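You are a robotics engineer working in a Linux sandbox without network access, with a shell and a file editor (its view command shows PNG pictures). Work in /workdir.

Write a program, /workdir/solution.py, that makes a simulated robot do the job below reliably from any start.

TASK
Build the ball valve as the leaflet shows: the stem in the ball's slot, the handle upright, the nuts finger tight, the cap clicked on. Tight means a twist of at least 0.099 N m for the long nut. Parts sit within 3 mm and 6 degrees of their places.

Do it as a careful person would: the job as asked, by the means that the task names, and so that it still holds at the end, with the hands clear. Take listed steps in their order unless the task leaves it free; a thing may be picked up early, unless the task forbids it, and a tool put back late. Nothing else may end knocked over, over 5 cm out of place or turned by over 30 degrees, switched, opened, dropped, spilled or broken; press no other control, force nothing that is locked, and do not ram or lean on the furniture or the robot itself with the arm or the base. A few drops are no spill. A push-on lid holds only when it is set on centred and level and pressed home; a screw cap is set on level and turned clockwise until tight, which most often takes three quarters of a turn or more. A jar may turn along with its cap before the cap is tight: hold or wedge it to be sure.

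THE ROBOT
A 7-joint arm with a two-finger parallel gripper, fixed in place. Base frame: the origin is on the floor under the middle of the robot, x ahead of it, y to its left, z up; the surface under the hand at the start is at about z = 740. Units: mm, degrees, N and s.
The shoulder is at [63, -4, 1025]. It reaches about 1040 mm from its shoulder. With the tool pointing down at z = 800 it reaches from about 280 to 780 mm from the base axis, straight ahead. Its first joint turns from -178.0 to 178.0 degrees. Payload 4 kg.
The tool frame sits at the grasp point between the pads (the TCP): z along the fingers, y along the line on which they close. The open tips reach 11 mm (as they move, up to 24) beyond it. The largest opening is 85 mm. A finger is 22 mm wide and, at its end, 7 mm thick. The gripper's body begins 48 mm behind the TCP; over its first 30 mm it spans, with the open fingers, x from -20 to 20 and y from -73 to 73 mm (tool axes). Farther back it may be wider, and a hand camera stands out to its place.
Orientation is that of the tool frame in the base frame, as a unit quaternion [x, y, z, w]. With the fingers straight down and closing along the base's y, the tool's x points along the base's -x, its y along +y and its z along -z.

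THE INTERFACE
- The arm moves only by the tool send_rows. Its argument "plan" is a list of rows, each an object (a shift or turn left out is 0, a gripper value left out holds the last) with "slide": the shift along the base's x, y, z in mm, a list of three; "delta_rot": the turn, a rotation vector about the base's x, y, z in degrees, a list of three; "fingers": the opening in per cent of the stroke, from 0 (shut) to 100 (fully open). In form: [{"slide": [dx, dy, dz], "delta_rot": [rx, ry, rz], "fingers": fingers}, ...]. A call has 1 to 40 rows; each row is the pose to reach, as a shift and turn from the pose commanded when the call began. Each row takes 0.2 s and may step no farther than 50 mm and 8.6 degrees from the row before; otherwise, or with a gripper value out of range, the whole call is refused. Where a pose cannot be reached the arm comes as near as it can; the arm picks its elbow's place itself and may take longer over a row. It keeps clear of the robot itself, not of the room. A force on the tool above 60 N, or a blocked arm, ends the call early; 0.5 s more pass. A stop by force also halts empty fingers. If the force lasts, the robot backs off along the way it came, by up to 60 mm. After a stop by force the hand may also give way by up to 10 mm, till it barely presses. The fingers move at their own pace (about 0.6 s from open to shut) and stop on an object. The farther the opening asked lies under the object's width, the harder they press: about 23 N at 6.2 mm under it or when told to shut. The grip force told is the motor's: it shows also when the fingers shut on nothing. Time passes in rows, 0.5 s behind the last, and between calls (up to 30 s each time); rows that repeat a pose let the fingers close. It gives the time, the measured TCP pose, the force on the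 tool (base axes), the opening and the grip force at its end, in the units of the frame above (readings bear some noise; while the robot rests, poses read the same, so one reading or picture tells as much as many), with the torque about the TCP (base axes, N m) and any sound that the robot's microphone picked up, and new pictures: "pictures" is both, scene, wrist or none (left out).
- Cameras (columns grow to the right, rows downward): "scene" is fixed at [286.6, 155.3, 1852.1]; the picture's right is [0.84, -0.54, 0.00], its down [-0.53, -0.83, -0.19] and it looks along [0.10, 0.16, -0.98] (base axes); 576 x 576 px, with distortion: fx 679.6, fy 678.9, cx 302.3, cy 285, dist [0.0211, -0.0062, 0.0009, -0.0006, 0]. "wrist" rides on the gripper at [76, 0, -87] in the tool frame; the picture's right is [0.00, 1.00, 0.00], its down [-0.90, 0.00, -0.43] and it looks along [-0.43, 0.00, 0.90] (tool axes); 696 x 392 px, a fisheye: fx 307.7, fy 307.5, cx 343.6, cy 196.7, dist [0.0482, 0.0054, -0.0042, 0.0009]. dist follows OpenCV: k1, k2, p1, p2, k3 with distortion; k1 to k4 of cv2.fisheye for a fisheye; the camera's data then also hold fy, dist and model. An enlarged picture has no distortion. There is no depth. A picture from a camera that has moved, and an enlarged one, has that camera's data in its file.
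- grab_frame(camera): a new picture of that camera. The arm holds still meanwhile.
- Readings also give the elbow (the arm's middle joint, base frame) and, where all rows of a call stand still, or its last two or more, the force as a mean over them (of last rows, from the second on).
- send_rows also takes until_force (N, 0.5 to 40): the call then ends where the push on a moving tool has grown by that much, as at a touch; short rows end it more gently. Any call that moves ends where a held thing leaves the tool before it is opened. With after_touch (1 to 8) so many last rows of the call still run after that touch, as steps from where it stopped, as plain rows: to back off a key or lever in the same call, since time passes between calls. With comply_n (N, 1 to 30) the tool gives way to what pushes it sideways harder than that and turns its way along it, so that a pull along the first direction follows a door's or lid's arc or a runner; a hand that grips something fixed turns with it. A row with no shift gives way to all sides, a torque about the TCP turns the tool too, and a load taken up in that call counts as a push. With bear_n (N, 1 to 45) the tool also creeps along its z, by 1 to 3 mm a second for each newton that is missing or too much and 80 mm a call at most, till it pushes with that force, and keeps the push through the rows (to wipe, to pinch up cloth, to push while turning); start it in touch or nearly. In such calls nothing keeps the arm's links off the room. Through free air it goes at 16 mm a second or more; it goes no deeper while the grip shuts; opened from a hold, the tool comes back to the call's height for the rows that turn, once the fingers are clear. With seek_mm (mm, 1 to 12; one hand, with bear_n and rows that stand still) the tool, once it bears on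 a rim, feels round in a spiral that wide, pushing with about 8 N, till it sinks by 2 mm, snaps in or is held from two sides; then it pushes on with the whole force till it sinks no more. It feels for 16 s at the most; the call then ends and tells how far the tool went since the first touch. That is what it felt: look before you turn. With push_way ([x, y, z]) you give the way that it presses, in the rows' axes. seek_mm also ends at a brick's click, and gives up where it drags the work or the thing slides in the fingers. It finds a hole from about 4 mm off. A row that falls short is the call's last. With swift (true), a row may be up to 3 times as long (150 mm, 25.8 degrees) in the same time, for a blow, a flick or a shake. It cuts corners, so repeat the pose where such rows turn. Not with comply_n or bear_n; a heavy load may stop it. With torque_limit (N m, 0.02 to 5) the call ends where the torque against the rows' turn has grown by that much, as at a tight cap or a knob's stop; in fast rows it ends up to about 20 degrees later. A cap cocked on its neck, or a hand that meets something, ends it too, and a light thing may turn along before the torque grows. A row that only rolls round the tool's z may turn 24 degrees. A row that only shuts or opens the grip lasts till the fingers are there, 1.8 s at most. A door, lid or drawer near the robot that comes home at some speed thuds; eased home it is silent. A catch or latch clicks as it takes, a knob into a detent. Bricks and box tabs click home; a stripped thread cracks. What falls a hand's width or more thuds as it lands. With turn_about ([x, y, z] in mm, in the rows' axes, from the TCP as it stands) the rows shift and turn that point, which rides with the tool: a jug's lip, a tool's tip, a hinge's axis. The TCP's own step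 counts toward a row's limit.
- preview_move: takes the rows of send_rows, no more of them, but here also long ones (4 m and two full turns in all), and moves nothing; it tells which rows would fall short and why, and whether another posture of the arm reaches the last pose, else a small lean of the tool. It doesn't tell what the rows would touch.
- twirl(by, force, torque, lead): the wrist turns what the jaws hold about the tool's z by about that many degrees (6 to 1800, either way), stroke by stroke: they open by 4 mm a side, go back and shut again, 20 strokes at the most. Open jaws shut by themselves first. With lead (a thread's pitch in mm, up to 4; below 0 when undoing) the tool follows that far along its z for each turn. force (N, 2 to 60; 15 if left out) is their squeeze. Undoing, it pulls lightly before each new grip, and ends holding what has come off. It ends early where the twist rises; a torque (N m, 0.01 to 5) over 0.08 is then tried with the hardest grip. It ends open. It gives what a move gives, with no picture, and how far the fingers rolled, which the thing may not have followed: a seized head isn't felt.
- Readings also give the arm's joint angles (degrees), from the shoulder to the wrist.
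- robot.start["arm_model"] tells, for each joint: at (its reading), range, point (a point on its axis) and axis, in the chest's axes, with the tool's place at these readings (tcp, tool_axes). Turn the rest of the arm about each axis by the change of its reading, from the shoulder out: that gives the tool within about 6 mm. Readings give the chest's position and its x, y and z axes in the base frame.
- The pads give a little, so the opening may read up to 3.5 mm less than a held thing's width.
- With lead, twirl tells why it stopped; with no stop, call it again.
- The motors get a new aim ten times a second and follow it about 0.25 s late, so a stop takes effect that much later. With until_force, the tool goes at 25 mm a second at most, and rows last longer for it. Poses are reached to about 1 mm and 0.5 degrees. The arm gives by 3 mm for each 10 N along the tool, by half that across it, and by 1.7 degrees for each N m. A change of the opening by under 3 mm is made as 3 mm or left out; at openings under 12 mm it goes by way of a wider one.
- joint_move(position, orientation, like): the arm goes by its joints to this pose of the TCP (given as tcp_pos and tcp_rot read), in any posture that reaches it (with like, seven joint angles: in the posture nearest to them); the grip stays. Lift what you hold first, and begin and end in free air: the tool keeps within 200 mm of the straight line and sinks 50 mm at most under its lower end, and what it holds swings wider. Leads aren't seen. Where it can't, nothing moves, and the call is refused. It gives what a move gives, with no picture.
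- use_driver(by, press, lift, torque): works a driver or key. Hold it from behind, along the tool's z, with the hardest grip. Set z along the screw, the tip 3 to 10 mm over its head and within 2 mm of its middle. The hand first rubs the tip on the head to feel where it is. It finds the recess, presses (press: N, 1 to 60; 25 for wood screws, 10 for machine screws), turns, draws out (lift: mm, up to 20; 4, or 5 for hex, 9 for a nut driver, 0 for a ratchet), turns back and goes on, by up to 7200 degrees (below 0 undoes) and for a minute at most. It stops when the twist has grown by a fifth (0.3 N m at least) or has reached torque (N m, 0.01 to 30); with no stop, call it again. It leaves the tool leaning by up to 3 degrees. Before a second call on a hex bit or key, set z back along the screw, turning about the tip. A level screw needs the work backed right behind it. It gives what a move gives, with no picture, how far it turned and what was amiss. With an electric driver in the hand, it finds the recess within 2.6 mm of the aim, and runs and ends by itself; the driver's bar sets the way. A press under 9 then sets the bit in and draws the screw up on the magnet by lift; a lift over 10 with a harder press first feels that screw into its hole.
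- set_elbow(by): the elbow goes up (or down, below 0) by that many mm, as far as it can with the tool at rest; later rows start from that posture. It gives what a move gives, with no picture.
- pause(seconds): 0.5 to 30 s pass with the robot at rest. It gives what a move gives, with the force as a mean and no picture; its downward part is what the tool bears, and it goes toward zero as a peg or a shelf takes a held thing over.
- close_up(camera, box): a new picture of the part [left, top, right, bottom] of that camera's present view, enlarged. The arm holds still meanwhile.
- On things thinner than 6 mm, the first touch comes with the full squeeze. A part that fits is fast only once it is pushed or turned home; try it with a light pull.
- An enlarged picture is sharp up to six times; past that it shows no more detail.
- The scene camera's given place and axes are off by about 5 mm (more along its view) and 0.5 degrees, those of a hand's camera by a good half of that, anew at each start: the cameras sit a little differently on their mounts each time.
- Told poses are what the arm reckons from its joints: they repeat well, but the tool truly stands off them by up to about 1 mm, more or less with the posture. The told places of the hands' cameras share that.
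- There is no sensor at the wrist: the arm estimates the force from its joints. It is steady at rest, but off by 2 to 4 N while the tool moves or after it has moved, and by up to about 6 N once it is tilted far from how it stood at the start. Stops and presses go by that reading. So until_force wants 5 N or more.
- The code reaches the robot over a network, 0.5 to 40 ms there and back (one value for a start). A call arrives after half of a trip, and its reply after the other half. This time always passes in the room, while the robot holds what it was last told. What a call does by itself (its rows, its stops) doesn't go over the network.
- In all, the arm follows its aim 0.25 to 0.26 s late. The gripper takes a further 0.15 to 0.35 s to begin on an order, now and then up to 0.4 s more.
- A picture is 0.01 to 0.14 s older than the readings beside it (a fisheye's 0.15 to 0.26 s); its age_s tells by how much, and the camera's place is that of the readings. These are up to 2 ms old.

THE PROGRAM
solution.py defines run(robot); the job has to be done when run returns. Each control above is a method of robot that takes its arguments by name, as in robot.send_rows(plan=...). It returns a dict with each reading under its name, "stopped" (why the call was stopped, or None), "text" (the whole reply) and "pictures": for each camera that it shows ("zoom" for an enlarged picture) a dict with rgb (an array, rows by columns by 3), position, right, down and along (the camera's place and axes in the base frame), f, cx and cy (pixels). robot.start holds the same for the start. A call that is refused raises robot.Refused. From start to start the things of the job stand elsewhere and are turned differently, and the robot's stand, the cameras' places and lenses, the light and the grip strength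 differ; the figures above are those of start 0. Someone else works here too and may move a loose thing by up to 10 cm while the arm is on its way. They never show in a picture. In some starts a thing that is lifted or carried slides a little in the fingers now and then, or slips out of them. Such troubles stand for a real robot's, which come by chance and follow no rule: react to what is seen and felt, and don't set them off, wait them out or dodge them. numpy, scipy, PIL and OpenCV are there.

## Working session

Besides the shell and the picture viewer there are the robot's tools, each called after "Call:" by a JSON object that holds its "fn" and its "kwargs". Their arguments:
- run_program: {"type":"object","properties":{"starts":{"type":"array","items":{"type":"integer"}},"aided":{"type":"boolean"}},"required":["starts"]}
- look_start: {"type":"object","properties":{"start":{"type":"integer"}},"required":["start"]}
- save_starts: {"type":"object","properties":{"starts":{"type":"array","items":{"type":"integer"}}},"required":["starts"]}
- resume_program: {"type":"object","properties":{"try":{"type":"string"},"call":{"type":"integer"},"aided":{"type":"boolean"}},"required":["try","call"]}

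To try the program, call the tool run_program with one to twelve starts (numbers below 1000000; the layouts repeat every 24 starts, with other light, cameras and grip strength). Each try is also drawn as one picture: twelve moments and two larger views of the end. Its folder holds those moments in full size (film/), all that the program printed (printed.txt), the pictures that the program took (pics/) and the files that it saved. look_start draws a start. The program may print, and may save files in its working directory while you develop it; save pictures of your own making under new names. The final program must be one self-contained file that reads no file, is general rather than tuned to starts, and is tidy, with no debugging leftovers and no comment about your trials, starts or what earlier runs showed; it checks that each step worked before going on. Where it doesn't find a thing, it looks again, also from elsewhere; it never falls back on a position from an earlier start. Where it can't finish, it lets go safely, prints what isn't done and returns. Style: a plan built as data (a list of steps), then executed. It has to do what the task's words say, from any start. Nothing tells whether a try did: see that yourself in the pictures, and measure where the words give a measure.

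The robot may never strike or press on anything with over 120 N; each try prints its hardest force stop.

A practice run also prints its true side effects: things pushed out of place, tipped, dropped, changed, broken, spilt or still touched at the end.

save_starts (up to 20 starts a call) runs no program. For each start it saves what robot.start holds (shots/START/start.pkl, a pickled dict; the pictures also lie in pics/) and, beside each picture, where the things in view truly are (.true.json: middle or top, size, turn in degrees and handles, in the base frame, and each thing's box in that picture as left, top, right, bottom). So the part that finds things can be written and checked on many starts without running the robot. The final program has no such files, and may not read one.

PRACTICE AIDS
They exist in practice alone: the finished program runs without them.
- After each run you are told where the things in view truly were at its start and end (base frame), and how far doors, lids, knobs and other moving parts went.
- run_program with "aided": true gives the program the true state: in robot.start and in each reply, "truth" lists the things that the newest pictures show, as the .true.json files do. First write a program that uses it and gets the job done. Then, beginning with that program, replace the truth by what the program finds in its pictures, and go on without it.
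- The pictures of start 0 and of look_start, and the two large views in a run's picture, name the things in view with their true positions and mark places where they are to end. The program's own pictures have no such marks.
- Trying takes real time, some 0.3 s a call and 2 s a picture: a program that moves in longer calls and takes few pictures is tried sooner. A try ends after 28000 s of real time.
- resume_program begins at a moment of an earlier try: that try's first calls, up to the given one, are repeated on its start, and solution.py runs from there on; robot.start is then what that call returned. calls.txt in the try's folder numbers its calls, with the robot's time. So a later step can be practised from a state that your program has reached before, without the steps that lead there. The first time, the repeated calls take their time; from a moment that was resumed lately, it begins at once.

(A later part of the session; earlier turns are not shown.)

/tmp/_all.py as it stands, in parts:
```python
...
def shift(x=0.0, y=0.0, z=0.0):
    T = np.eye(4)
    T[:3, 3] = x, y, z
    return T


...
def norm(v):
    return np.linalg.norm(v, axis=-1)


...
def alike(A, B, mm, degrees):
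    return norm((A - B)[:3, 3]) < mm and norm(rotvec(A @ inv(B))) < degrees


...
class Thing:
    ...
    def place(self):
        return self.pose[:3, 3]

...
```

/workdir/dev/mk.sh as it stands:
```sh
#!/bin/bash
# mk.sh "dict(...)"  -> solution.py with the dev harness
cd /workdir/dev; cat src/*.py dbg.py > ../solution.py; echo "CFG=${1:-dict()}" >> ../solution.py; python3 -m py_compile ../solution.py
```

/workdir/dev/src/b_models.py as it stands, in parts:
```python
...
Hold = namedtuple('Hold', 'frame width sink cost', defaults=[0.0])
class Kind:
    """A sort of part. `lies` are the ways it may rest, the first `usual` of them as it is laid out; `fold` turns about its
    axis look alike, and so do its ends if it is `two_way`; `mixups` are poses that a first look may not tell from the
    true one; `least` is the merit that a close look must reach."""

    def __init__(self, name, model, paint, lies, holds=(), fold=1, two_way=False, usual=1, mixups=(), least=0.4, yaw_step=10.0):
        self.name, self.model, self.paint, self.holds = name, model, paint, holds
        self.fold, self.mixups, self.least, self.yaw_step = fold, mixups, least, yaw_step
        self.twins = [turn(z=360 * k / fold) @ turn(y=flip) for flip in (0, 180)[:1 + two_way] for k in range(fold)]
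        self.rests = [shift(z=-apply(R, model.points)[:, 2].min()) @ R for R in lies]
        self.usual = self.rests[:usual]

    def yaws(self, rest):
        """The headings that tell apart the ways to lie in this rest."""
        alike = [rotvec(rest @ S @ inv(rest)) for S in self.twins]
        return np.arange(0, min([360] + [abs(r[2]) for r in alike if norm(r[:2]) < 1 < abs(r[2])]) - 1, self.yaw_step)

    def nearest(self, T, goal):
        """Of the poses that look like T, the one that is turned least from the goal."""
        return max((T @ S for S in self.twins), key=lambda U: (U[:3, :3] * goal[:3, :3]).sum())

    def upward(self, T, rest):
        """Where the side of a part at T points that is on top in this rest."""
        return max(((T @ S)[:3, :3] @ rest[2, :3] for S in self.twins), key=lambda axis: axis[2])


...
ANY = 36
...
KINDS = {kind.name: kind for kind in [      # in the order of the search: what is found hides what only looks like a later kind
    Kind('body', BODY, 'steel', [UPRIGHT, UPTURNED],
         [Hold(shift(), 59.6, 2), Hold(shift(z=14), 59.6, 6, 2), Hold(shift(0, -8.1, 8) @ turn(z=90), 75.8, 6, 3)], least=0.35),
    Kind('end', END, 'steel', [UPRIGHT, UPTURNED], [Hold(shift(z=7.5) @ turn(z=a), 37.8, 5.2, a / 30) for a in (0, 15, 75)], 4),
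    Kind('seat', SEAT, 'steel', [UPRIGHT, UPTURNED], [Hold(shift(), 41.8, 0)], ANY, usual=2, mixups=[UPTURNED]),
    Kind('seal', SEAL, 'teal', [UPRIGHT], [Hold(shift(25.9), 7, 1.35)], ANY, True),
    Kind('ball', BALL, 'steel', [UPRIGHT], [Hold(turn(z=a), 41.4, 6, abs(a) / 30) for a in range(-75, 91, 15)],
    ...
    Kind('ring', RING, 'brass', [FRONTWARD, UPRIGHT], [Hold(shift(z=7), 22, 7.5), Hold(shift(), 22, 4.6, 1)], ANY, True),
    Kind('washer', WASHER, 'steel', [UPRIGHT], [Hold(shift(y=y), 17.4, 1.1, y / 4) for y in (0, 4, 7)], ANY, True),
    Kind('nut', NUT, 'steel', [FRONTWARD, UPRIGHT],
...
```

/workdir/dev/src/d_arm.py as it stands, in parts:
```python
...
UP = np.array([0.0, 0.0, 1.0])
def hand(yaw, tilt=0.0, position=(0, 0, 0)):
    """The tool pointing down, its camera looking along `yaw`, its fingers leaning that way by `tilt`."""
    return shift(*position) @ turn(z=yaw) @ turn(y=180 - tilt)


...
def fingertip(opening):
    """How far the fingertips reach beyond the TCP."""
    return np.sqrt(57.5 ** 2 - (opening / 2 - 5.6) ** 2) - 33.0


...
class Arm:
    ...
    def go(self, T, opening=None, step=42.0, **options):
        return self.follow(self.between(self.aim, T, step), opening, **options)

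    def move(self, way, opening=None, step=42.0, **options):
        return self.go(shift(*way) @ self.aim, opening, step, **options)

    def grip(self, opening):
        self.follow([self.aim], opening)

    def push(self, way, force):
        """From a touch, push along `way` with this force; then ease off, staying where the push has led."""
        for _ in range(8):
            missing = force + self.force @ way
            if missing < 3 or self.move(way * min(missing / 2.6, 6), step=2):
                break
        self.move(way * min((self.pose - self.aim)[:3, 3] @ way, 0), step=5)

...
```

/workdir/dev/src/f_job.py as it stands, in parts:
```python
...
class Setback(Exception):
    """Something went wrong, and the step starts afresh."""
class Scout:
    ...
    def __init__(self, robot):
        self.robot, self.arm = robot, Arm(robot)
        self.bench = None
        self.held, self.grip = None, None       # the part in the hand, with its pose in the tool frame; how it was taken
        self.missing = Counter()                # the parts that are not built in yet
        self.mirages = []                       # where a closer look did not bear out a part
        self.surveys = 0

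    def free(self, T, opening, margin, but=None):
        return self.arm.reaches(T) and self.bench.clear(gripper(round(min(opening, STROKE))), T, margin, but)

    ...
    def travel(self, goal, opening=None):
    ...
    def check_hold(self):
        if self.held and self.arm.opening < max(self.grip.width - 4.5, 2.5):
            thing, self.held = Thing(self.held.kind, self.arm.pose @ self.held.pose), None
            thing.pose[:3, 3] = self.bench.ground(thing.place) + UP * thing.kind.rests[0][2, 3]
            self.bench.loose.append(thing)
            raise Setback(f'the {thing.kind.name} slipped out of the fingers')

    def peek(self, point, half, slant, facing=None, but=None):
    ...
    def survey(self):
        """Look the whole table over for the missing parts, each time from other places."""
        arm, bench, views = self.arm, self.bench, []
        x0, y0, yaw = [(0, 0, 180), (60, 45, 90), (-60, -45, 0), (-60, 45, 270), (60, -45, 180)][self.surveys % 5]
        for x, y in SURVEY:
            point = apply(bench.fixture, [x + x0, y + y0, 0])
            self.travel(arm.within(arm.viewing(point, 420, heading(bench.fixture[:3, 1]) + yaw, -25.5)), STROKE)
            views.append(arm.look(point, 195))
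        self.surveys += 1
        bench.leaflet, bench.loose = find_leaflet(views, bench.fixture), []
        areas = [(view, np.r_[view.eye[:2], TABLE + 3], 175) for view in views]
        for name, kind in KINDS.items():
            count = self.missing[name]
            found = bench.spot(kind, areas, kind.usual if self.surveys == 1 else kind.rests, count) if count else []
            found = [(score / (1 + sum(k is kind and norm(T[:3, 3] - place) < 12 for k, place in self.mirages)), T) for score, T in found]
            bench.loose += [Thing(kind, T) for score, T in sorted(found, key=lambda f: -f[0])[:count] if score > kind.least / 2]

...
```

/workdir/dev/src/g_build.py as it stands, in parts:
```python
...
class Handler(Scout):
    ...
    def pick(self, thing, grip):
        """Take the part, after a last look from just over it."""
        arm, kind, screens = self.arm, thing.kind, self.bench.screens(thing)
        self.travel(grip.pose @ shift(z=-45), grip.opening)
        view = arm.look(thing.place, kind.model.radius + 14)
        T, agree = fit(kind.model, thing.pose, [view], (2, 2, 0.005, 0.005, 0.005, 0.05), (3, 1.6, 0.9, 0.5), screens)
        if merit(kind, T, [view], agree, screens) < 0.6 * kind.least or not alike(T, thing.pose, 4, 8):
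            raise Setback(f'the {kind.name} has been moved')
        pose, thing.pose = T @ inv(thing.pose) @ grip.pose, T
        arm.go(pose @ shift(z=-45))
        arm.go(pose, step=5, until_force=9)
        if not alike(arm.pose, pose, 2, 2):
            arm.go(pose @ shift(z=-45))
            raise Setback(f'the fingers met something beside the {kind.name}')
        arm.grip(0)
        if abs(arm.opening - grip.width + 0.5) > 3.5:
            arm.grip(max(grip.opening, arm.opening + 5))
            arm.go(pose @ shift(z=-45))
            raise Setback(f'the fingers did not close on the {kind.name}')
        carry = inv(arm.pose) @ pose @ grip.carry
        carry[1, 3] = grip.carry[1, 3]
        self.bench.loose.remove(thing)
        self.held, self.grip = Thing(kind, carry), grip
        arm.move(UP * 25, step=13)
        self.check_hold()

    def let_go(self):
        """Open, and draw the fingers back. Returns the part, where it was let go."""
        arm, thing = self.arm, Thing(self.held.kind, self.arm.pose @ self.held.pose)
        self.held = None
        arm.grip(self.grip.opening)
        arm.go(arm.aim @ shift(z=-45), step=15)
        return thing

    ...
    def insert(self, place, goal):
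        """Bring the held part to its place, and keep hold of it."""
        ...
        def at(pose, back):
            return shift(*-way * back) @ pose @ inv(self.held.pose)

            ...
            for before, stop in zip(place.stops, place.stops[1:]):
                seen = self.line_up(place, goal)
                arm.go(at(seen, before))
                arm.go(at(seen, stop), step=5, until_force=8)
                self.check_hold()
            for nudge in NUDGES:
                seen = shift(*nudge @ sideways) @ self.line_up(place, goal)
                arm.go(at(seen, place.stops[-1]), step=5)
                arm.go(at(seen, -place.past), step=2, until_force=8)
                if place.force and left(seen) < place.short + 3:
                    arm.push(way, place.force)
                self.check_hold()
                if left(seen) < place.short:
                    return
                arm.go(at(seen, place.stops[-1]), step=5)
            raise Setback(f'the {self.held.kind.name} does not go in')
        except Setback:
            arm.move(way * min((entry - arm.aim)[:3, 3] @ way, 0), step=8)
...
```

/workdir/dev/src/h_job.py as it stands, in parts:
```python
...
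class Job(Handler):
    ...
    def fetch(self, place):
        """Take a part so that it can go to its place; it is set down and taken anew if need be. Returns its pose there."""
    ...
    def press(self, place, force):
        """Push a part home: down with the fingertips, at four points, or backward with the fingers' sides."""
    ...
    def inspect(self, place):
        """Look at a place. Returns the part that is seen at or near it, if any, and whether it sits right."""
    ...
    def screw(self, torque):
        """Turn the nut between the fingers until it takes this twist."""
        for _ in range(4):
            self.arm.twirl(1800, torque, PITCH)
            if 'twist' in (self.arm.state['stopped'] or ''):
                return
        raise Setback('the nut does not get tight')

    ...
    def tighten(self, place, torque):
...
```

```bash
cd /workdir; cat dev/src/h_job.py
```

```text
# ---------------------------------------------------------------- the job

DOWNWARD, BACKWARD = -UP, np.array([0.0, 1.0, 0.0])
PITCH = 1.25

# How a part goes in. goal: its pose in the fixture's frame; way: the way in; stops: how far before the goal it is lined up
# with the thing named by `onto`; short: how far before the goal it may be let go; past: how far beyond it is aimed;
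# lean: how far the hand may lean; sink: the fingertips' depth, if not the usual; force: the push while it is held;
# press: the opening with which the fingers push on it afterwards, and how far its face is from its middle;
# tight: it always needs that push.
Place = namedtuple('Place', 'kind goal stops short way onto past lean sink force press tight',
                   defaults=[DOWNWARD, 'fixture', 2.5, 12, None, 0, None, False])


class Job(Handler):
    def find(self, place):
        """The handiest of the loose parts that suit the place, measured."""
        kind, measured = KINDS[place.kind], []

        def awkward(thing):
            turned = angle_between(kind.upward(thing.pose, place.goal), UP) // 60
            doubt = 0.25 if turned > 1 and thing not in measured else 1
            return turned * doubt + thing.trouble + norm(thing.place - self.arm.shoulder) / 2000

        for fresh in (False, True):
            if fresh:
                self.survey()
            while things := [thing for thing in self.bench.loose if thing.kind is kind]:
                thing = min(things, key=awkward)
                if thing in measured:
                    return thing
                if self.locate(thing):
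                    measured.append(thing)
        raise Setback(f'no {kind.name} was found')

    def fetch(self, place):
        """Take a part so that it can go to its place; it is set down and taken anew if need be. Returns its pose there."""
        for _ in range(4):
            thing = self.find(place)
            plan = self.plan_fit(thing, place) if thing.kind.model is not BALL or self.find_slot(thing) else None
            if plan:
                self.pick(thing, plan[0])
                return plan[1]
            plan = self.plan_aside(thing, place.goal)
            if not plan:
                thing.trouble += 1
                raise Setback(f'the {thing.kind.name} cannot be gripped where it lies')
            self.pick(thing, plan[0])
            self.put_down(plan[1])
        raise Setback(f'the {place.kind} cannot be gripped as it has to be')

    def press(self, place, force):
        """Push a part home: down with the fingertips, at four points, or backward with the fingers' sides."""
        arm, fixture, (opening, face) = self.arm, self.bench.fixture, place.press
        way, point = fixture[:3, :3] @ place.way, place.goal[:3, 3] - place.way * face
        upright = place.way is DOWNWARD
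        for yaws in ((90, 270), (0, 180)) if upright else ((90,),):
            tips = point if upright else point - [0, 11, 6]
            T = min((fixture @ hand(yaw, 0, tips + UP * fingertip(opening)) for yaw in yaws), key=arm.effort)
            before = shift(*-way * (place.short + 8)) @ T
            self.travel(before, opening)
            arm.go(shift(*way * 3) @ T, step=2, until_force=6)
            arm.push(way, force)
            arm.go(before, step=10)

    def inspect(self, place):
        """Look at a place. Returns the part that is seen at or near it, if any, and whether it sits right."""
        kind, fixture = KINDS[place.kind], self.bench.fixture
        goal, upright = fixture @ place.goal, place.way is DOWNWARD
        thing, facing = Thing(kind, goal), heading(fixture[:3, 1]) if kind.model is BALL else None
        view = self.peek(thing.place, kind.model.radius + 20, 42 if upright else 10, facing, thing)
        spread = (0.05, 0.05, 3, 2, 2, 1) if upright else (0.5, 3, 0.05, 0.1, 2, 1)
        fits = [fit(kind.model, shift(*fixture[:3, :3] @ place.way * -back) @ goal, [view], spread, (2, 1, 0.5), self.bench.screens(), fixture)
                for back in (0, 3, 6)]
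        thing.pose, agree = max(fits, key=lambda f: f[1])
        if kind.model is BALL:
            thing.pose, contrast = slot_in(view, thing.pose)
            agree *= contrast > 0.4
        if agree * np.sqrt(view.coat(kind, thing.pose, self.bench.screens())[1]) < 0.6 * kind.least:
            return None, False
        return thing, alike(thing.pose, goal, 2.3, 5)

    def screw(self, torque):
        """Turn the nut between the fingers until it takes this twist."""
        for _ in range(4):
            self.arm.twirl(1800, torque, PITCH)
            if 'twist' in (self.arm.state['stopped'] or ''):
                return
        raise Setback('the nut does not get tight')

    def build(self, place):
        """Fetch a part, fit it and see that it sits right."""
        arm = self.arm
        goal = self.fetch(place)
        arm.heard = ''
        self.insert(place, goal)
        if place.kind == 'nut':
            self.screw(0.04)
        self.let_go()
        if place.tight and 'snap' not in arm.heard:
            self.press(place, 30)
        thing, right = self.inspect(place)
        if thing and not right and place.press:
            self.press(place, 48)
            thing, right = self.inspect(place)
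        if not right:
            print('NOT RIGHT')
        self.bench.built.append(Thing(KINDS[place.kind], goal))
        self.missing[place.kind] -= 1

    def tighten(self, place, torque):
        arm, (hold, *_) = self.arm, KINDS['nut'].holds
        nut = self.bench.fixture @ place.goal
        T = min((pinching(nut[:3, 3], heading(nut[:3, 0]) + yaw, 0, hold.sink, hold.width) for yaw in range(45, 360, 90)), key=arm.effort)
        self.travel(shift(z=16) @ T, 23)
        arm.go(T, step=4, until_force=8)
        self.screw(torque)
        arm.move(UP * 30, step=15)

    def withdraw(self):
        self.travel(self.arm.within(self.bench.fixture @ hand(90, 0, (0, -120, 330))), STROKE)

    def recover(self):
        """After a setback: put down whatever is held."""
        if self.held:
            T = self.arm.pose
            tilt = np.degrees(np.arctan2(-T[2, 0], -T[2, 2]))
            grip, spots = self.grip._replace(carry=self.held.pose), self.bench.free_spots(T[:3, 3], self.arm.shoulder)
            pose = self.spare_pose(self.held, grip, tilt, ROOMS[1], spots)
            self.put_down(pose)


NUTS = [Place('nut', shift(x, y, 110.7), (17,), 13.5, lean=2, past=-6) for x, y in STUDS]
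CROSSWISE = [NUTS[k] for k in (0, 3, 1, 2)]
PLAN = [
    ('find the fixture and the parts', Job.set_up),
    ('lower seal', Job.build, Place('seal', shift(z=39.2), (85, 13), 9, past=-2, press=(52, 1.35), tight=True)),
    ('lower seat, cup up', Job.build, Place('seat', shift(z=45.3), (80, 10), 2.5, press=(30, 5.45))),
    ('ball, slot to the front', Job.build, Place('ball', shift(z=62.8), (75, 14), 2)),
    ('centre body', Job.build, Place('body', shift(z=62.8), (80, 40), 2.5, press=(52, 21.8))),
    ('stem', Job.build, Place('stem', shift(0, -45.2, 62.8) @ FRONTWARD, (36,), 1, BACKWARD, 'body', 0, 56, press=(0, 28.1))),
    ('upper seat, cup down', Job.build, Place('seat', shift(z=80) @ UPTURNED, (50, 15), 5, past=0, sink=-2, press=(26, 5.45))),
    ('upper seal', Job.build, Place('seal', shift(z=86), (40, 6), 3, past=1)),
    ('upper end', Job.build, Place('end', shift(z=96.3), (45, 28), 5.5, press=(52, 0.4), tight=True)),
    *[(f'washer {k + 1}', Job.build, Place('washer', shift(x, y, 97.7), (19,), 3, past=0)) for k, (x, y) in enumerate(STUDS)],
    *[(f'nut {k + 1}', Job.build, nut) for k, nut in enumerate(CROSSWISE)],
    *[(f'nut {k + 1} to {torque} N m', Job.tighten, nut, torque) for torque in (0.12, 0.16) for k, nut in enumerate(CROSSWISE)],
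    ('gland ring', Job.build, Place('ring', shift(0, -51.1, 62.4) @ FRONTWARD, (33, 21), 2, BACKWARD, 'stem', lean=56, press=(14, 5.07))),
    ('handle, upright', Job.build, Place('handle', shift(0, -60.4, 62.1) @ FRONTWARD, (22, 11), 2, BACKWARD, 'stem', lean=56, press=(12, 4.1))),
    ('cap, clicked on', Job.build, Place('cap', shift(0, -71.9, 61.7) @ FRONTWARD, (13,), 2.5, BACKWARD, 'stem', lean=56, force=16,
                                         press=(0, 7.45), tight=True)),
    ('take the hand away', Job.withdraw),
]
ATTEMPTS = 6


def run(robot):
    job = Job(robot)
    job.missing = Counter(details[0].kind for _, action, *details in PLAN if action is Job.build)
    execute(job, PLAN)


def execute(job, plan):
    for done, (title, action, *details) in enumerate(plan):
        for _ in range(ATTEMPTS):
            try:
                job.recover()
                action(job, *details)
                break
            except Setback as setback:
                print(f'{title}: {setback}')
        else:
            print('Not done:', '; '.join(step[0] for step in plan[done:]))
            return
    print('The valve is built.')
```

View /workdir/start0/pics/000_scene.png

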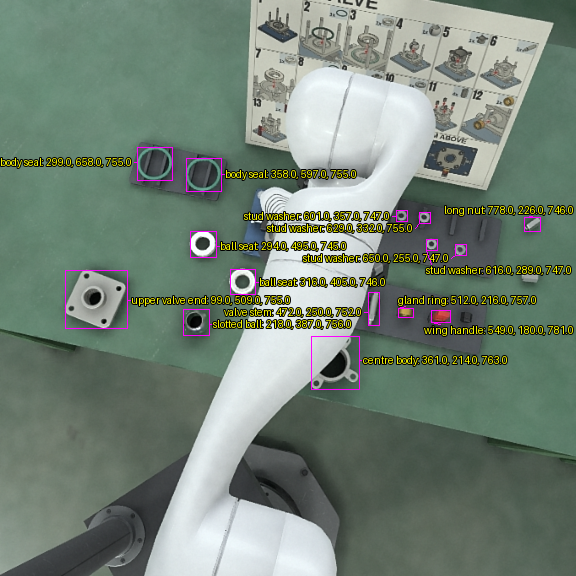

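```bash
cd /workdir; ls runs | tail -20; cat runs/022_start4/log.txt | cut -c1-220 | head -150; nproc; free -g
```

```text
019_start35
020_start36
020_start37
020_start38
020_start39
020_start40
020_start41
020_start42
020_start43
020_start44
020_start45
020_start46
020_start47
021_start13
021_start4
022_start1
022_start13
022_start15
022_start4
023_start15
[0 0s] == 0 find the fixture and the parts
[16 30s] calibrate [ 0.13 -0.52  2.47] [ 0.04 -0.13  0.  ] [329.45 469.74 740.45] [  0.02  -0.05 -44.91] 0.66
[35 52s]  spot body [0.59, 0.12, 0.05, 0.05, 0.04] 3cpu 
[35 52s]  spot end [0.58, 0.06, 0.06, 0.06, 0.05, 0.05] 1cpu 
[35 52s]  spot seat [0.77, 0.74, 0.26, 0.08, 0.06, 0.06] 2cpu 
[35 52s]  spot seal [0.95, 0.9, 0.06, 0.01, 0.01, 0.01] 1cpu 
[35 52s]  spot ball [0.28, 0.07, 0.05, 0.05, 0.05, 0.05] 1cpu 
[35 52s]  spot stem [0.48, 0.32, 0.21, 0.21, 0.19, 0.19] 5cpu 
[35 52s]  spot handle [0.69, 0.02, 0.01, 0.01, 0.01, 0.0] 2cpu 
[35 52s]  spot ring [0.8, 0.02, 0.01, 0.01, 0.01, 0.0] 5cpu 
[35 52s]  spot washer [0.82, 0.81, 0.81, 0.8, 0.28, 0.27] 2cpu 
[35 52s]  spot nut [0.83, 0.62, 0.58, 0.56, 0.34, 0.31] 6cpu 
[35 52s]  spot cap [0.49, 0.23, 0.21, 0.2, 0.19, 0.18] 9cpu 
[35 52s] survey 39cpu body[-74, 98] end[-135, -144] seat[-164, -27] seat[44, -196] seal[-254, 60] seal[-176, 62] ball[-12, -97] stem[157, -105] handle[261, -100] ring[209, -100] washer[221, 24] washer[260, 68] washer[170
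[35 52s] == 1 lower seal
[38 88s]  spot seal [0.87] 0cpu s000
[41 92s]  measure seal 0.84 [-176.6   62.5   15.4   -0.     0.    45.8] fits [0.85, 0.85, 0.85, 0.84] true-est [-0.58 -0.16 -0.72] tilt 0 yaw -4 0cpu s001
[41 92s]  plan_fit w7 o17 pick yaw 146 tilt 0 roll -62 -> [-0.   0.  39.2] yaw 180 tilt -0 roll -12 0cpu
[46 99s]   guarded end off [ 0.   0.4 -0.2] F [-0.49  1.06 -1.9 ]
[48 101s]  pick 0.82 moved [-0.2 -0.2  0.   0.  -0.   0. ] op 6.8 carry [-0.27  0.   -0.29] s002
[51 104s]  line_up firm 0.81 [ 0.5  0.3  0.  -0.  -0.   0. ] slid 0.82 [ 0.4  0.3  0.3  0.1 -0.4 -0. ] onto 0.66 [ 0.1 -0.2 -0.  -0. ] op 6.8 s003
[53 109s]   guarded end off [-0.   0.1 -0.6] F [-0.   -0.28 -2.7 ] part [ 0.1 -0.1 51.6]
[55 110s]  line_up firm 0.8 [-0.  -0.5 -0.   0.  -0.  -0. ] slid 0.87 [ 0.3 -0.3 -0.9  0.  -0.1 -0. ] onto 0.66 [-0.1 -0.  -0.   0.1] op 6.8 s004
[57 113s]   guarded end off [-0.2  0.1  3.3] F [ 1.42 -1.13  4.8 ] part [-0.3 -0.  44.4]
[61 119s]   guarded STOP off [ 0.2 -0.   7.7] F [-0.35 -0.21 -1.4 ]
[66 125s]   push from [ 0.2 -0.  66. ] [(0.9, 6), (1.9, 16), (2.2, 25), (2.3, 28), (1.5, 0)]
[67 126s]    ! send_rows stopped in row 2: the held thing left the tool; the commanded pose is now the measured one J 
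[70 134s]   guarded STOP off [-0.4 -0.3  8. ] F [-1.13  0.99  1.4 ]
[77 142s]    ! send_rows stopped in row 4: the held thing left the tool; the commanded pose is now the measured one J 
[77 142s]   push from [-0.4 -0.3 66.3] [(0.5, 10), (1.0, 19), (1.5, 25), (6.1, 20), (6.3, 26), (6.4, 30), (6.4, 0)]
[81 148s]  inspect True [0.86, 0.64, 0.38] coat [0.73 0.92] [-0.   0.  -0.6 -0.7  0.  -0. ] true-est [-1.19  0.6   0.35] tilt 0 yaw 29 s005
[81 148s] == 2 lower seat, cup up
[84 154s]  spot seat [0.84] 0cpu s006
[88 160s]  measure seat 0.85 [  44.2 -197.     5.4   -0.     0.    44.8] fits [0.86, 0.86, 0.4, 0.74, 0.85] true-est [-1.15  0.18  0.19] tilt 0 yaw -14 0cpu s007
[88 160s]  plan_fit w41.8 o51.8 pick yaw -175 tilt 0 roll -12 -> [-0.   0.  45.3] yaw 180 tilt -0 roll -15 0cpu
[93 165s]   guarded end off [-0.  -0.  -0.1] F [-0.36 -0.35 -1.4 ]
[95 168s]  pick 0.93 moved [-0.1  0.2 -0.   0.  -0.  -0. ] op 41.6 carry [ 0.16  0.   -0.24] s008
[98 172s]  line_up firm 0.74 [-0.4  1.3  0.   0.   0.  -0. ] slid 0.54 [  0.1   1.4   1.4  -0.  -18.2  -0. ] onto 0.66 [ 0.1 -0.2  0.  -0. ] op 41.6 s009
[100 176s]   guarded end off [0.4 0.1 0.1] F [ 0.56 -0.43 -0.2 ] part [ 0.4 -0.2 55.4]
[102 177s]  line_up firm 0.78 [-0.   0.4  0.  -0.   0.   0. ] slid 0.82 [-0.6  0.4  1.  -0.  -0.2  0. ] onto 0.56 [ 0.1 -0.2 -0.  -0. ] op 41.6 s010
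[104 180s]   guarded end off [-0.3  0.1  3.6] F [ 0.21 -1.76  5.4 ] part [-0.2 -0.  46.4]
[109 186s]  inspect True [0.83, 0.83, 0.28] coat [1.   0.71] [-0.   0.   0.4  0.3 -0.1 -0. ] true-est [-1.18 -0.81  0.25] tilt 0 yaw -19 s011
[109 186s] == 3 ball, slot to the front
[112 190s]  spot ball [0.39] 0cpu s012
[115 194s]  measure ball 0.29 [-12.  -98.   15.8  -0.    0.   46.4] fits [0.5, 0.5, 0.5, 0.47] true-est [-0.68 -0.39 -0.19] tilt 0 yaw -168 0cpu s013
[118 200s]  slot 0.01 [-12.5 -98.2  15.8  -0.    0.    0.6] seen from 29 true-est [-0.22 -0.19 -0.19] tilt 0 yaw -168 s014
[121 205s]  slot -0.01 [-12.1 -98.2  15.8   0.    0.1  95. ] seen from 24 true-est [-0.6  -0.15 -0.19] tilt 0 yaw -168 s015
[126 214s]  slot 0.03 [-12.1 -97.8  15.8  -0.    0.  -17.3] seen from -43 true-est [-0.55 -0.57 -0.19] tilt 0 yaw -168 s016
[129 219s]  slot 0.82 [ -11.9  -97.9   15.8   -0.1   -0.  -167. ] seen from 17 true-est [-0.73 -0.5  -0.19] tilt 0 yaw -168 s017
[129 219s]  plan_fit w41.4 o51.4 pick yaw -167 tilt 0 roll -7 -> [-0.   0.  62.8] yaw -0 tilt 0 roll 165 0cpu
[134 225s]   guarded end off [-0.2 -0.1  0. ] F [ 0.92  1.2  -0.7 ]
[136 227s]  pick 0.52 moved [-0.1 -0.1  0.  -0.  -0.  -0. ] op 41.2 carry [ 0.03  0.   -0.07] s018
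[139 234s]  line_up firm 0.66 [ 0.7 -0.7 -0.   0.   0.  -0. ] slid 0.69 [ 1.  -0.8 -0.6  0.   0.2  0.2] onto 0.62 [-0.1  0.1 -0.   0. ] op 41.2 s019
[141 238s]   guarded end off [-0.3 -0.3 -0.6] F [ 0.28 -0.71 -1.9 ] part [-0.5 -0.2 76.2]
[143 239s]  line_up firm 0.62 [-0.6 -0.2 -0.  -0.  -0.  -0. ] slid 0.68 [ 0.2 -0.4 -1.4  0.1 -0.  -0.1] onto 0.58 [-0.1  0.1 -0.  -0. ] op 41.2 s020
[145 242s]   guarded end off [-0.7  0.2  2.1] F [ 1.63 -1.06  2.5 ] part [-0.8  0.3 62.4]
[150 247s]  slot 0.82 [-0.5  0.1 62.2 -1.1 -1.7 -2.8] seen from 3 true-est [-0.65  0.53  0.36] tilt 0 yaw -1 s021
[150 247s]  inspect True [0.48, 0.43, 0.44, 0.6] coat [1.   0.68] [-0.5  0.1 -0.6 -1.1 -1.7 -2.8] true-est [-1.17  0.61 -0.25] tilt 0 yaw -1 s022
[150 247s] == 4 centre body
[153 254s]  spot body [0.65] 1cpu s023
[156 259s]  measure body 0.63 [-73.6  98.4  21.8  -0.    0.1  73.2] fits [0.65, 0.65, 0.65, 0.65] true-est [ 3.24 -1.52  0.74] tilt 0 yaw 73 1cpu s024
[156 259s]  plan_fit w59.6 o69.6 pick yaw 73 tilt 0 roll -126 -> [-0.   0.  62.8] yaw -0 tilt 0 roll 165 0cpu
[161 267s]   guarded end off [-0.5 -0.2 -0.3] F [ 0.43  0.71 -0.1 ]
[163 269s]  pick 0.65 moved [ 0.1  0.1 -0.  -0.  -0.   0. ] op 58.8 carry [ 0.42  0.   -0.22] s025
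[167 280s]  line_up firm 0.62 [-1.2 -0.6  0.  -0.  -0.  -0. ] slid 0.64 [-1.3 -0.7  0.1 -0.  -0.1  0. ] onto 0.54 [ 0.  0. -0. -0.] op 58.8 s026
[169 283s]   guarded end off [-0.2 -0.1 -0.2] F [-0.35  2.05 -4.3 ] part [ -0.2  -0.  102.6]
[171 284s]  line_up firm 0.61 [-0.1 -0.1 -0.  -0.  -0.   0. ] slid 0.62 [-0.  -0.1 -0.2  0.  -0.1  0.1] onto 0.51 [-0.1 -0.1 -0.   0. ] op 58.8 s027
[173 290s]   guarded end off [-0.5 -0.1  1.9] F [ 0.42 -0.85  0.7 ] part [-0.6 -0.2 62.2]
[178 299s]  inspect True [0.6, 0.6, 0.19] coat [0.8  0.92] [-0.  -0.   0.1  0.1 -0.2 -0. ] true-est [-1.18 -5.05  0.75] tilt 0 yaw -0 s028
[178 299s] == 5 stem
[181 304s]  spot stem [0.75] 0cpu s029
[184 307s]  measure stem 0.59 [ 156.9 -105.3   12.    90.    -0.2   -0.3] fits [0.65, 0.65, 0.47, 0.63, 0.47, 0.57, 0.46, 0.62, 0.61] true-est [-0.59  0.27 -0.51] tilt 90 yaw -0 1cpu s030
[184 307s]  plan_fit w12 o22 pick yaw -0 tilt 0 roll -178 -> [ -0.  -45.2  62.8] yaw -0 tilt 0 roll 163 0cpu
[190 318s]   guarded end off [ 0.3 -0.7  0.3] F [ 0.21 -0.07  0.5 ]
[192 320s]  pick 0.76 moved [ 0.  0. -0. -0.  0.  0.] op 11.6 carry [0.55 0.   0.29] s031
[197 332s]  line_up firm 0.65 [-0.6 -1.2 -0.  -0.   0.  -0. ] slid 0.56 [ -4.1  -1.2  -3.1  -0.  -24.3  -0.3] onto 0.0 [ 0.  0.  0. -0.] op 11.6 s032
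[199 338s]   guarded end off [-0.4 -0.7 -0.2] F [ 1.48  0.07 -1.4 ] part [ -0.4 -45.8  62.7]
[205 345s]  inspect True [0.72, 0.72, 0.28] coat [0.44 0.99] [-0.1 -0.4 -0.  -0.   1.6  0. ] true-est [-1.25 -0.86 -1.22] tilt 90 yaw -0 s033
[205 345s] == 6 upper seat, cup down
[208 351s]  spot seat [0.83] 0cpu s034
[211 354s]  measure seat 0.85 [-164.9  -26.8    5.4  166.6   68.1   -0.1] fits [0.85, 0.85, 0.37, 0.69, 0.85] true-est [-1.08  0.05 -0.78] tilt 180 yaw -28 0cpu s035
[211 354s]  plan_fit w41.8 o51.8 pick yaw -146 tilt 0 roll 3 -> [-0.  0. 80.] yaw -160 tilt -0 roll 5 0cpu
[216 360s]   guarded end off [-0.6 -0.3 -0.3] F [0.28 0.14 0.5 ]
[218 363s]  pick 0.88 moved [ 0.2  0.1 -0.  -0.  -0.  -0. ] op 41.6 carry [-0.21  0.    0.09] s036
[221 366s]  line_up firm 0.43 [ 0.3  1.1  0.   0.   0.  -0. ] slid 0.34 [  2.4   1.5   0.5  -0.1 -11.1  -0. ] onto 0.62 [-0.  -0.1 -0.   0. ] op 41.6 s037
[223 369s]   guarded end off [-0.1 -0.6  0.2] F [ 0.5   0.35 -0.5 ] part [-0.  -0.8 95.2]
[225 370s]  line_up firm 0.54 [ 0.3  0.7  0.   0.   0.  -0. ] slid 0.49 [  2.5   0.9   0.1  -0.2 -10.   -0.1] onto 0.63 [ 0.2 -0.2 -0.  -0. ] op 41.6 s038
[227 373s]   guarded end off [ 0.  -0.2  1.7] F [ 0.57 -0.28  3.6 ] part [ 0.2 -0.3 81.7]
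[232 378s]  inspect True [0.83, 0.84, 0.3] coat [0.98 0.99] [-0.   0.  -0.3  0.1  0.1 -0. ] true-est [-0.45 -0.09 -0.45] tilt 180 yaw -45 s039
[232 378s] == 7 upper seal
[235 382s]  spot seal [0.88] 0cpu s040
[238 387s]  measure seal 0.85 [-253.9   60.1   15.3   -0.     0.    45.3] fits [0.87, 0.87, 0.74, 0.85] true-est [-1.02 -0.39 -0.67] tilt 0 yaw -0 0cpu s041
[238 387s]  plan_fit w7 o17 pick yaw 115 tilt 0 roll -99 -> [-0.  0. 86.] yaw 100 tilt -0 roll -95 0cpu
[244 394s]   guarded end off [-0.5 -0.3 -0.2] F [-1.13  0.28  0.  ]
[246 397s]  pick 0.84 moved [-0.3  0.1  0.  -0.  -0.   0. ] op 6.4 carry [0.5  0.   0.13] s042
[249 400s]  line_up firm 0.79 [-0.1  0.3  0.   0.  -0.  -0. ] slid 0.8 [-0.5  0.1  0.6  0.3 -0.7 -0. ] onto 0.59 [-0.  -0.1  0.  -0. ] op 6.4 s043
[251 403s]   guarded end off [-0.4 -0.5 -0.6] F [-0.57  0.28 -2.2 ] part [-0.5 -0.6 91.5]
[253 404s]  line_up firm 0.82 [-0.2 -0.7 -0.   0.  -0.  -0. ] slid 0.84 [-0.1 -0.7 -0.1  0.3 -0.1 -0. ] onto 0.56 [ 0.  -0.1 -0.  -0. ] op 6.4 s044
[255 406s]   guarded end off [-0.7  0.5  1.8] F [0.99 0.99 2.9 ] part [-0.7  0.4 86.9]
[260 413s]  inspect True [0.67, 0.67, 0.27] coat [0.87 0.97] [-0.   0.  -0.8 -0.3 -0.4  0. ] true-est [-1.16  0.62 -0.45] tilt 0 yaw -15 s045
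[260 413s] == 8 upper end
[263 417s]  spot end [0.65] 0cpu s046
[266 420s]  measure end 0.6 [-135.1 -143.8   14.7   -0.     0.    45.5] fits [0.64, 0.64, 0.64, 0.6] true-est [-0.72  0.35  0.02] tilt 0 yaw -44 1cpu s047
[266 420s]  plan_fit w37.8 o47.8 pick yaw -134 tilt 0 roll 9 -> [-0.   0.  96.3] yaw 180 tilt -0 roll -15 0cpu
[271 427s]   guarded end off [-0.7  0.2 -0.2] F [0.85 0.99 0.3 ]
[273 429s]  pick 0.71 moved [ 0. -0. -0.  0.  0. -0.] op 36.8 carry [-0.79  0.   -0.12] s048
[276 433s]  line_up firm 0.49 [ 0.8  1.1 -0.  -0.   0.   0. ] slid 0.62 [ 1.1  1.6 -0.5  0.1  0.2 -0.1] onto 0.47 [ 0.1 -0.1  0.   0. ] op 36.8 s049
[278 435s]   guarded end off [0.3 1.  0.6] F [ 0.49 -0.92 -5.5 ] part [  0.4   0.7 124.9]
[280 436s]  line_up firm 0.56 [-0.3  0.1 -0.  -0.   0.   0. ] slid 0.6 [ 0.   0.2 -0.6 -0.1  0.3  0. ] onto 0.42 [-0.  -0.1  0.   0. ] op 36.8 s050
[282 441s]   guarded STOP off [0.  0.3 6.4] F [-0.   -0.99 -3.4 ] part [  0.    0.1 100.2]
[286 447s]   guarded end off [-0.   0.4  2.1] F [-1.69  0.29  3.4 ]
[290 453s]    ! send_rows stopped in row 4: the held thing left the tool; the commanded pose is now the measured one J 
[290 453s]   push from [ -0.    0.4 116.5] [(-0.8, 14), (-0.4, 24), (-0.3, 27), (-0.2, 1)]
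[293 460s]   guarded end off [-0.1  0.3  2.2] F [-0.35  0.36  3.  ]
[296 464s]    ! send_rows stopped in row 2: the held thing left the tool; the commanded pose is now the measured one J 
[297 465s]   push from [ -0.1   0.3 116.6] [(0.1, 13), (0.7, 22), (-0.7, -1), (-0.7, 0)]
[301 470s]  inspect True [0.68, 0.68, 0.23] coat [0.9  0.97] [-0.   0.  -0.5 -0.1 -0.  -0. ] true-est [-1.15  0.63 -0.75] tilt 0 yaw -90 s051
[301 470s] == 9 washer 1
[304 474s]  spot washer [0.8] 0cpu s052
[307 477s]  measure washer 0.66 [169.5  24.4   7.   -0.    0.   44.3] fits [0.75, 0.5, 0.5, 0.5, 0.49, 0.49, 0.5, 0.66] true-est [-1.01 -0.07 -0.58] tilt 0 yaw 19 0cpu s053
[307 477s]  plan_fit w17.4 o27.4 pick yaw -176 tilt 0 roll 7 -> [-29.   29.   97.7] yaw -170 tilt -0 roll -7 2cpu
[312 484s]   guarded end off [ 0.1 -0.4  0. ] F [ 0.07  1.2  -1.5 ]
[315 488s] pick SETBACK the fingers did not close on the washer [0.77] s054
[315 488s] SETBACK the fingers did not close on the washer
[315 488s] == retry 9 washer 1
[318 490s]  spot washer [0.8] 0cpu s055
[321 493s]  measure washer 0.62 [170.8  24.7   7.   -0.    0.   46.3] fits [0.76, 0.5, 0.5, 0.5, 0.49, 0.49, 0.5, 0.63] true-est [-0.89 -0.32 -0.58] tilt 0 yaw 14 0cpu s056
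[321 493s]  plan_fit w17.4 o27.4 pick yaw 176 tilt 0 roll -1 -> [-29.   29.   97.7] yaw -170 tilt -0 roll -7 1cpu
[326 501s]   guarded end off [-0.2 -0.5  0. ] F [-0.71  0.85 -0.1 ]
[329 504s] pick SETBACK the fingers did not close on the washer [0.78] s057
[329 504s] SETBACK the fingers did not close on the washer
[329 504s] == retry 9 washer 1
[332 507s]  spot washer [0.81] 0cpu s058
[335 510s]  measure washer 0.64 [186.5  24.5   7.   -0.    0.   44.3] fits [0.74, 0.51, 0.51, 0.5, 0.49, 0.49, 0.5, 0.64] true-est [-1.03 -0.22 -0.59] tilt 0 yaw 2 0cpu s059
[335 510s]  plan_fit w17.4 o27.4 pick yaw -176 tilt 0 roll 9 -> [-29.   29.   97.7] yaw -170 tilt -0 roll -7 1cpu
[340 517s]   guarded end off [-0.5 -0.6 -0.8] F [ 0.92  1.34 -0.  ]
[343 521s] pick SETBACK the fingers did not close on the washer [0.78] s060
[343 521s] SETBACK the fingers did not close on the washer
[343 521s] == retry 9 washer 1
[346 523s]  spot washer [0.81] 0cpu s061
[349 526s]  measure washer 0.62 [190.4  24.9   7.   -0.    0.   45. ] fits [0.69, 0.5, 0.5, 0.5, 0.5, 0.49, 0.5, 0.63] true-est [-1.31  0.09 -0.59] tilt 0 yaw 4 0cpu s062
[349 526s]  plan_fit w17.4 o27.4 pick yaw -135 tilt 0 roll 50 -> [-29.   29.   97.7] yaw -170 tilt -0 roll -7 1cpu
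[354 535s]   guarded end off [-0.1 -0.   0.9] F [0.36 1.48 1.1 ]
[357 538s] pick SETBACK the fingers did not close on the washer [0.76] s063
[357 538s] SETBACK the fingers did not close on the washer
[357 538s] == retry 9 washer 1
[360 542s]  spot washer [0.79] 0cpu s064
[363 545s]  measure washer 0.64 [186.   20.7   7.   -0.    0.   44.9] fits [0.75, 0.51, 0.51, 0.5, 0.49, 0.49, 0.5, 0.64] true-est [-1.25  0.13 -0.58] tilt 0 yaw 2 0cpu s065
[363 545s]  plan_fit w17.4 o27.4 pick yaw -175 tilt 0 roll 10 -> [-29.   29.   97.7] yaw -170 tilt -0 roll -7 1cpu
[368 553s]   guarded end off [-0.8 -0.3  0.3] F [0.71 0.71 0.7 ]
2
               total        used        free      shared  buff/cache   available
Mem:               3           0           3           0           0           3
Swap:              0           0           0
```

```bash
cd /workdir/dev && python3 - <<'E'
import re
def sub(f,a,b,n=1):
    s=open('src/'+f).read();assert s.count(a)>=1,(f,a);open('src/'+f,'w').write(s.replace(a,b) if n==0 else s.replace(a,b,n))
sub('b_models.py','''true one; `least` is the merit that a close look must reach."""''','''true one; `least` is the merit that a close look must reach; `dip` is how far the fingers aim under a thin part."""''')
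sub('b_models.py','''mixups=(), least=0.4, yaw_step=10.0):''','''mixups=(), least=0.4, yaw_step=10.0, dip=0.0):''')
sub('b_models.py','''self.fold, self.mixups, self.least, self.yaw_step = fold, mixups, least, yaw_step''','''self.fold, self.mixups, self.least, self.yaw_step, self.dip = fold, mixups, least, yaw_step, dip''')
sub('b_models.py','''[Hold(shift(25.9), 7, 1.35)], ANY, True),''','''[Hold(shift(25.9), 7, 1.35)], ANY, True, dip=2),''')
sub('b_models.py','''for y in (0, 4, 7)], ANY, True),''','''for y in (0, 4, 7)], ANY, True, dip=2.2),''')
sub('g_build.py','''        arm.go(pose, step=5, until_force=9)
        if not alike(arm.pose, pose, 2, 2):''','''        arm.go(shift(z=-kind.dip) @ pose, step=5, until_force=9)
        if not alike(arm.pose, shift(z=-kind.dip / 2) @ pose, 2 + kind.dip / 2, 2):''')
sub('g_build.py','''        if abs(arm.opening - grip.width + 0.5) > 3.5:
            arm.grip''','''        width = arm.opening
        if abs(width - grip.width + 0.5) > 3.5:
            arm.grip''')
sub('g_build.py','''raise Setback(f'the fingers did not close on the {kind.name}')''','''raise Setback(f'the fingers closed to {width:.0f} mm, and not on the {kind.name}')''')
sub('f_job.py','''[(0, 0, 180), (60, 45, 90), (-60, -45, 0), (-60, 45, 270), (60, -45, 180)]''','''[(0, 0, 180), (60, 45, 150), (-60, -45, 210), (-60, 45, 180), (60, -45, 180)]''')
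sub('f_job.py','''        self.surveys = 0
''','''        self.surveys = 0
        self.lost = None                        # the part that last left the fingers
''')
sub('f_job.py','''            self.bench.loose.append(thing)
            raise Setback(f'the {thing.kind.name} slipped''','''            self.bench.loose.append(thing)
            self.lost = thing
            raise Setback(f'the {thing.kind.name} slipped''')
s=open('src/h_job.py').read()
a=s.index('    def build(self, place):');b=s.index('    def tighten(')
s=s[:a]+'''    def centre(self, place):
        """Close the fingers round a ring and the rim that it lies on, from two sides."""
        arm, width = self.arm, place.rim
        for yaws in ((90, 270), (0, 180)):
            T = min((self.bench.fixture @ hand(yaw, 0, place.goal[:3, 3] + UP * (fingertip(width) - 5)) for yaw in yaws), key=arm.effort)
            self.travel(shift(z=20) @ T, width + 14)
            arm.go(T, step=4, until_force=8)
            arm.grip(width - 2)
            arm.grip(width + 14)
            arm.move(UP * 20, step=10)

    def fit_in(self, place):
        """Fetch a part and leave it at its place."""
        goal = self.fetch(place)
        self.arm.heard = ''
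        self.insert(place, goal)
        if place.kind == 'nut':
            self.screw(0.04)
        self.lost = self.let_go()

    def build(self, place):
        """Fit a part, unless it has come down at its place already, and see that it sits right."""
        bench, goal = self.bench, self.bench.fixture @ place.goal
        if not (self.lost and norm((self.lost.place - goal[:3, 3])[:2]) < 40 and self.inspect(place)[0]):
            self.fit_in(place)
        bench.loose = [thing for thing in bench.loose if thing is not self.lost]
        if place.rim:
            self.centre(place)
        if place.tight and 'snap' not in self.arm.heard:
            self.press(place, 30)
        thing, right = self.inspect(place)
        if thing and not right and place.press:
            self.press(place, 48)
            thing, right = self.inspect(place)
        if not right:
            print('NOT RIGHT')
        self.lost = None
        bench.built.append(Thing(KINDS[place.kind], goal))
        self.missing[place.kind] -= 1

'''+s[b:]
s=s.replace("""# tight: it always needs that push.""","""# tight: it always needs that push; rim: the width of the rim on which it has to be centred.""")
s=s.replace("""force press tight',""","""force press tight rim',""").replace("None, 0, None, False])","None, 0, None, False, 0])")
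s=s.replace("(85, 13), 9, past=-2,","(85, 14), 10.5, past=-4.5,").replace("5, past=0, sink=-2,","6, past=-1, sink=-1,").replace("(40, 6), 3, past=1)","(40, 8), 5, past=-2.5, rim=59.6)").replace("(19,), 3, past=0)","(21,), 4.5, past=-1)")
open('src/h_job.py','w').write(s)
E
grep -n "Place(" src/h_job.py | cut -c1-200; ./mk.sh
```

```text
155:NUTS = [Place('nut', shift(x, y, 110.7), (17,), 13.5, lean=2, past=-6) for x, y in STUDS]
159:    ('lower seal', Job.build, Place('seal', shift(z=39.2), (85, 14), 10.5, past=-4.5, press=(52, 1.35), tight=True)),
160:    ('lower seat, cup up', Job.build, Place('seat', shift(z=45.3), (80, 10), 2.5, press=(30, 5.45))),
161:    ('ball, slot to the front', Job.build, Place('ball', shift(z=62.8), (75, 14), 2)),
162:    ('centre body', Job.build, Place('body', shift(z=62.8), (80, 40), 2.5, press=(52, 21.8))),
163:    ('stem', Job.build, Place('stem', shift(0, -45.2, 62.8) @ FRONTWARD, (36,), 1, BACKWARD, 'body', 0, 56, press=(0, 28.1))),
164:    ('upper seat, cup down', Job.build, Place('seat', shift(z=80) @ UPTURNED, (50, 15), 6, past=-1, sink=-1, press=(26, 5.45))),
165:    ('upper seal', Job.build, Place('seal', shift(z=86), (40, 8), 5, past=-2.5, rim=59.6)),
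166:    ('upper end', Job.build, Place('end', shift(z=96.3), (45, 28), 5.5, press=(52, 0.4), tight=True)),
167:    *[(f'washer {k + 1}', Job.build, Place('washer', shift(x, y, 97.7), (21,), 4.5, past=-1)) for k, (x, y) in enumerate(STUDS)],
170:    ('gland ring', Job.build, Place('ring', shift(0, -51.1, 62.4) @ FRONTWARD, (33, 21), 2, BACKWARD, 'stem', lean=56, press=(14, 5.07))),
171:    ('handle, upright', Job.build, Place('handle', shift(0, -60.4, 62.1) @ FRONTWARD, (22, 11), 2, BACKWARD, 'stem', lean=56, press=(12, 4.1))),
172:    ('cap, clicked on', Job.build, Place('cap', shift(0, -71.9, 61.7) @ FRONTWARD, (13,), 2.5, BACKWARD, 'stem', lean=56, force=16,
```

```bash
cd /workdir/dev && cat > ed.py <<'E'
def sub(f,a,b):
    s=open('/workdir/dev/src/'+f).read();assert s.count(a)==1,(f,a,s.count(a));open('/workdir/dev/src/'+f,'w').write(s.replace(a,b))
def cut(f,a,b,new):
    s=open('/workdir/dev/src/'+f).read();i=s.index(a);j=s.index(b,i+1) if b else len(s);open('/workdir/dev/src/'+f,'w').write(s[:i]+new+s[j:])
E
python3 - <<'E'
from ed import *
sub('h_job.py',"10.5, past=-4.5,","10,");sub('h_job.py',"6, past=-1, sink=-1,","6, sink=-1,");sub('h_job.py',"5, past=-2.5, rim","5, rim");sub('h_job.py',"4.5, past=-1)","4.5)")
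sub('g_build.py','''                arm.go(at(seen, -place.past), step=2, until_force=8)
''','''                depths = np.arange(-place.past, place.short, 0.25)
                back = next((back for back in depths if self.free(at(seen, back), self.grip.width, 0)), place.short - 1)
                arm.go(at(seen, back), step=2, until_force=8)
''')
E
./mk.sh
```

```text
(no output)
```

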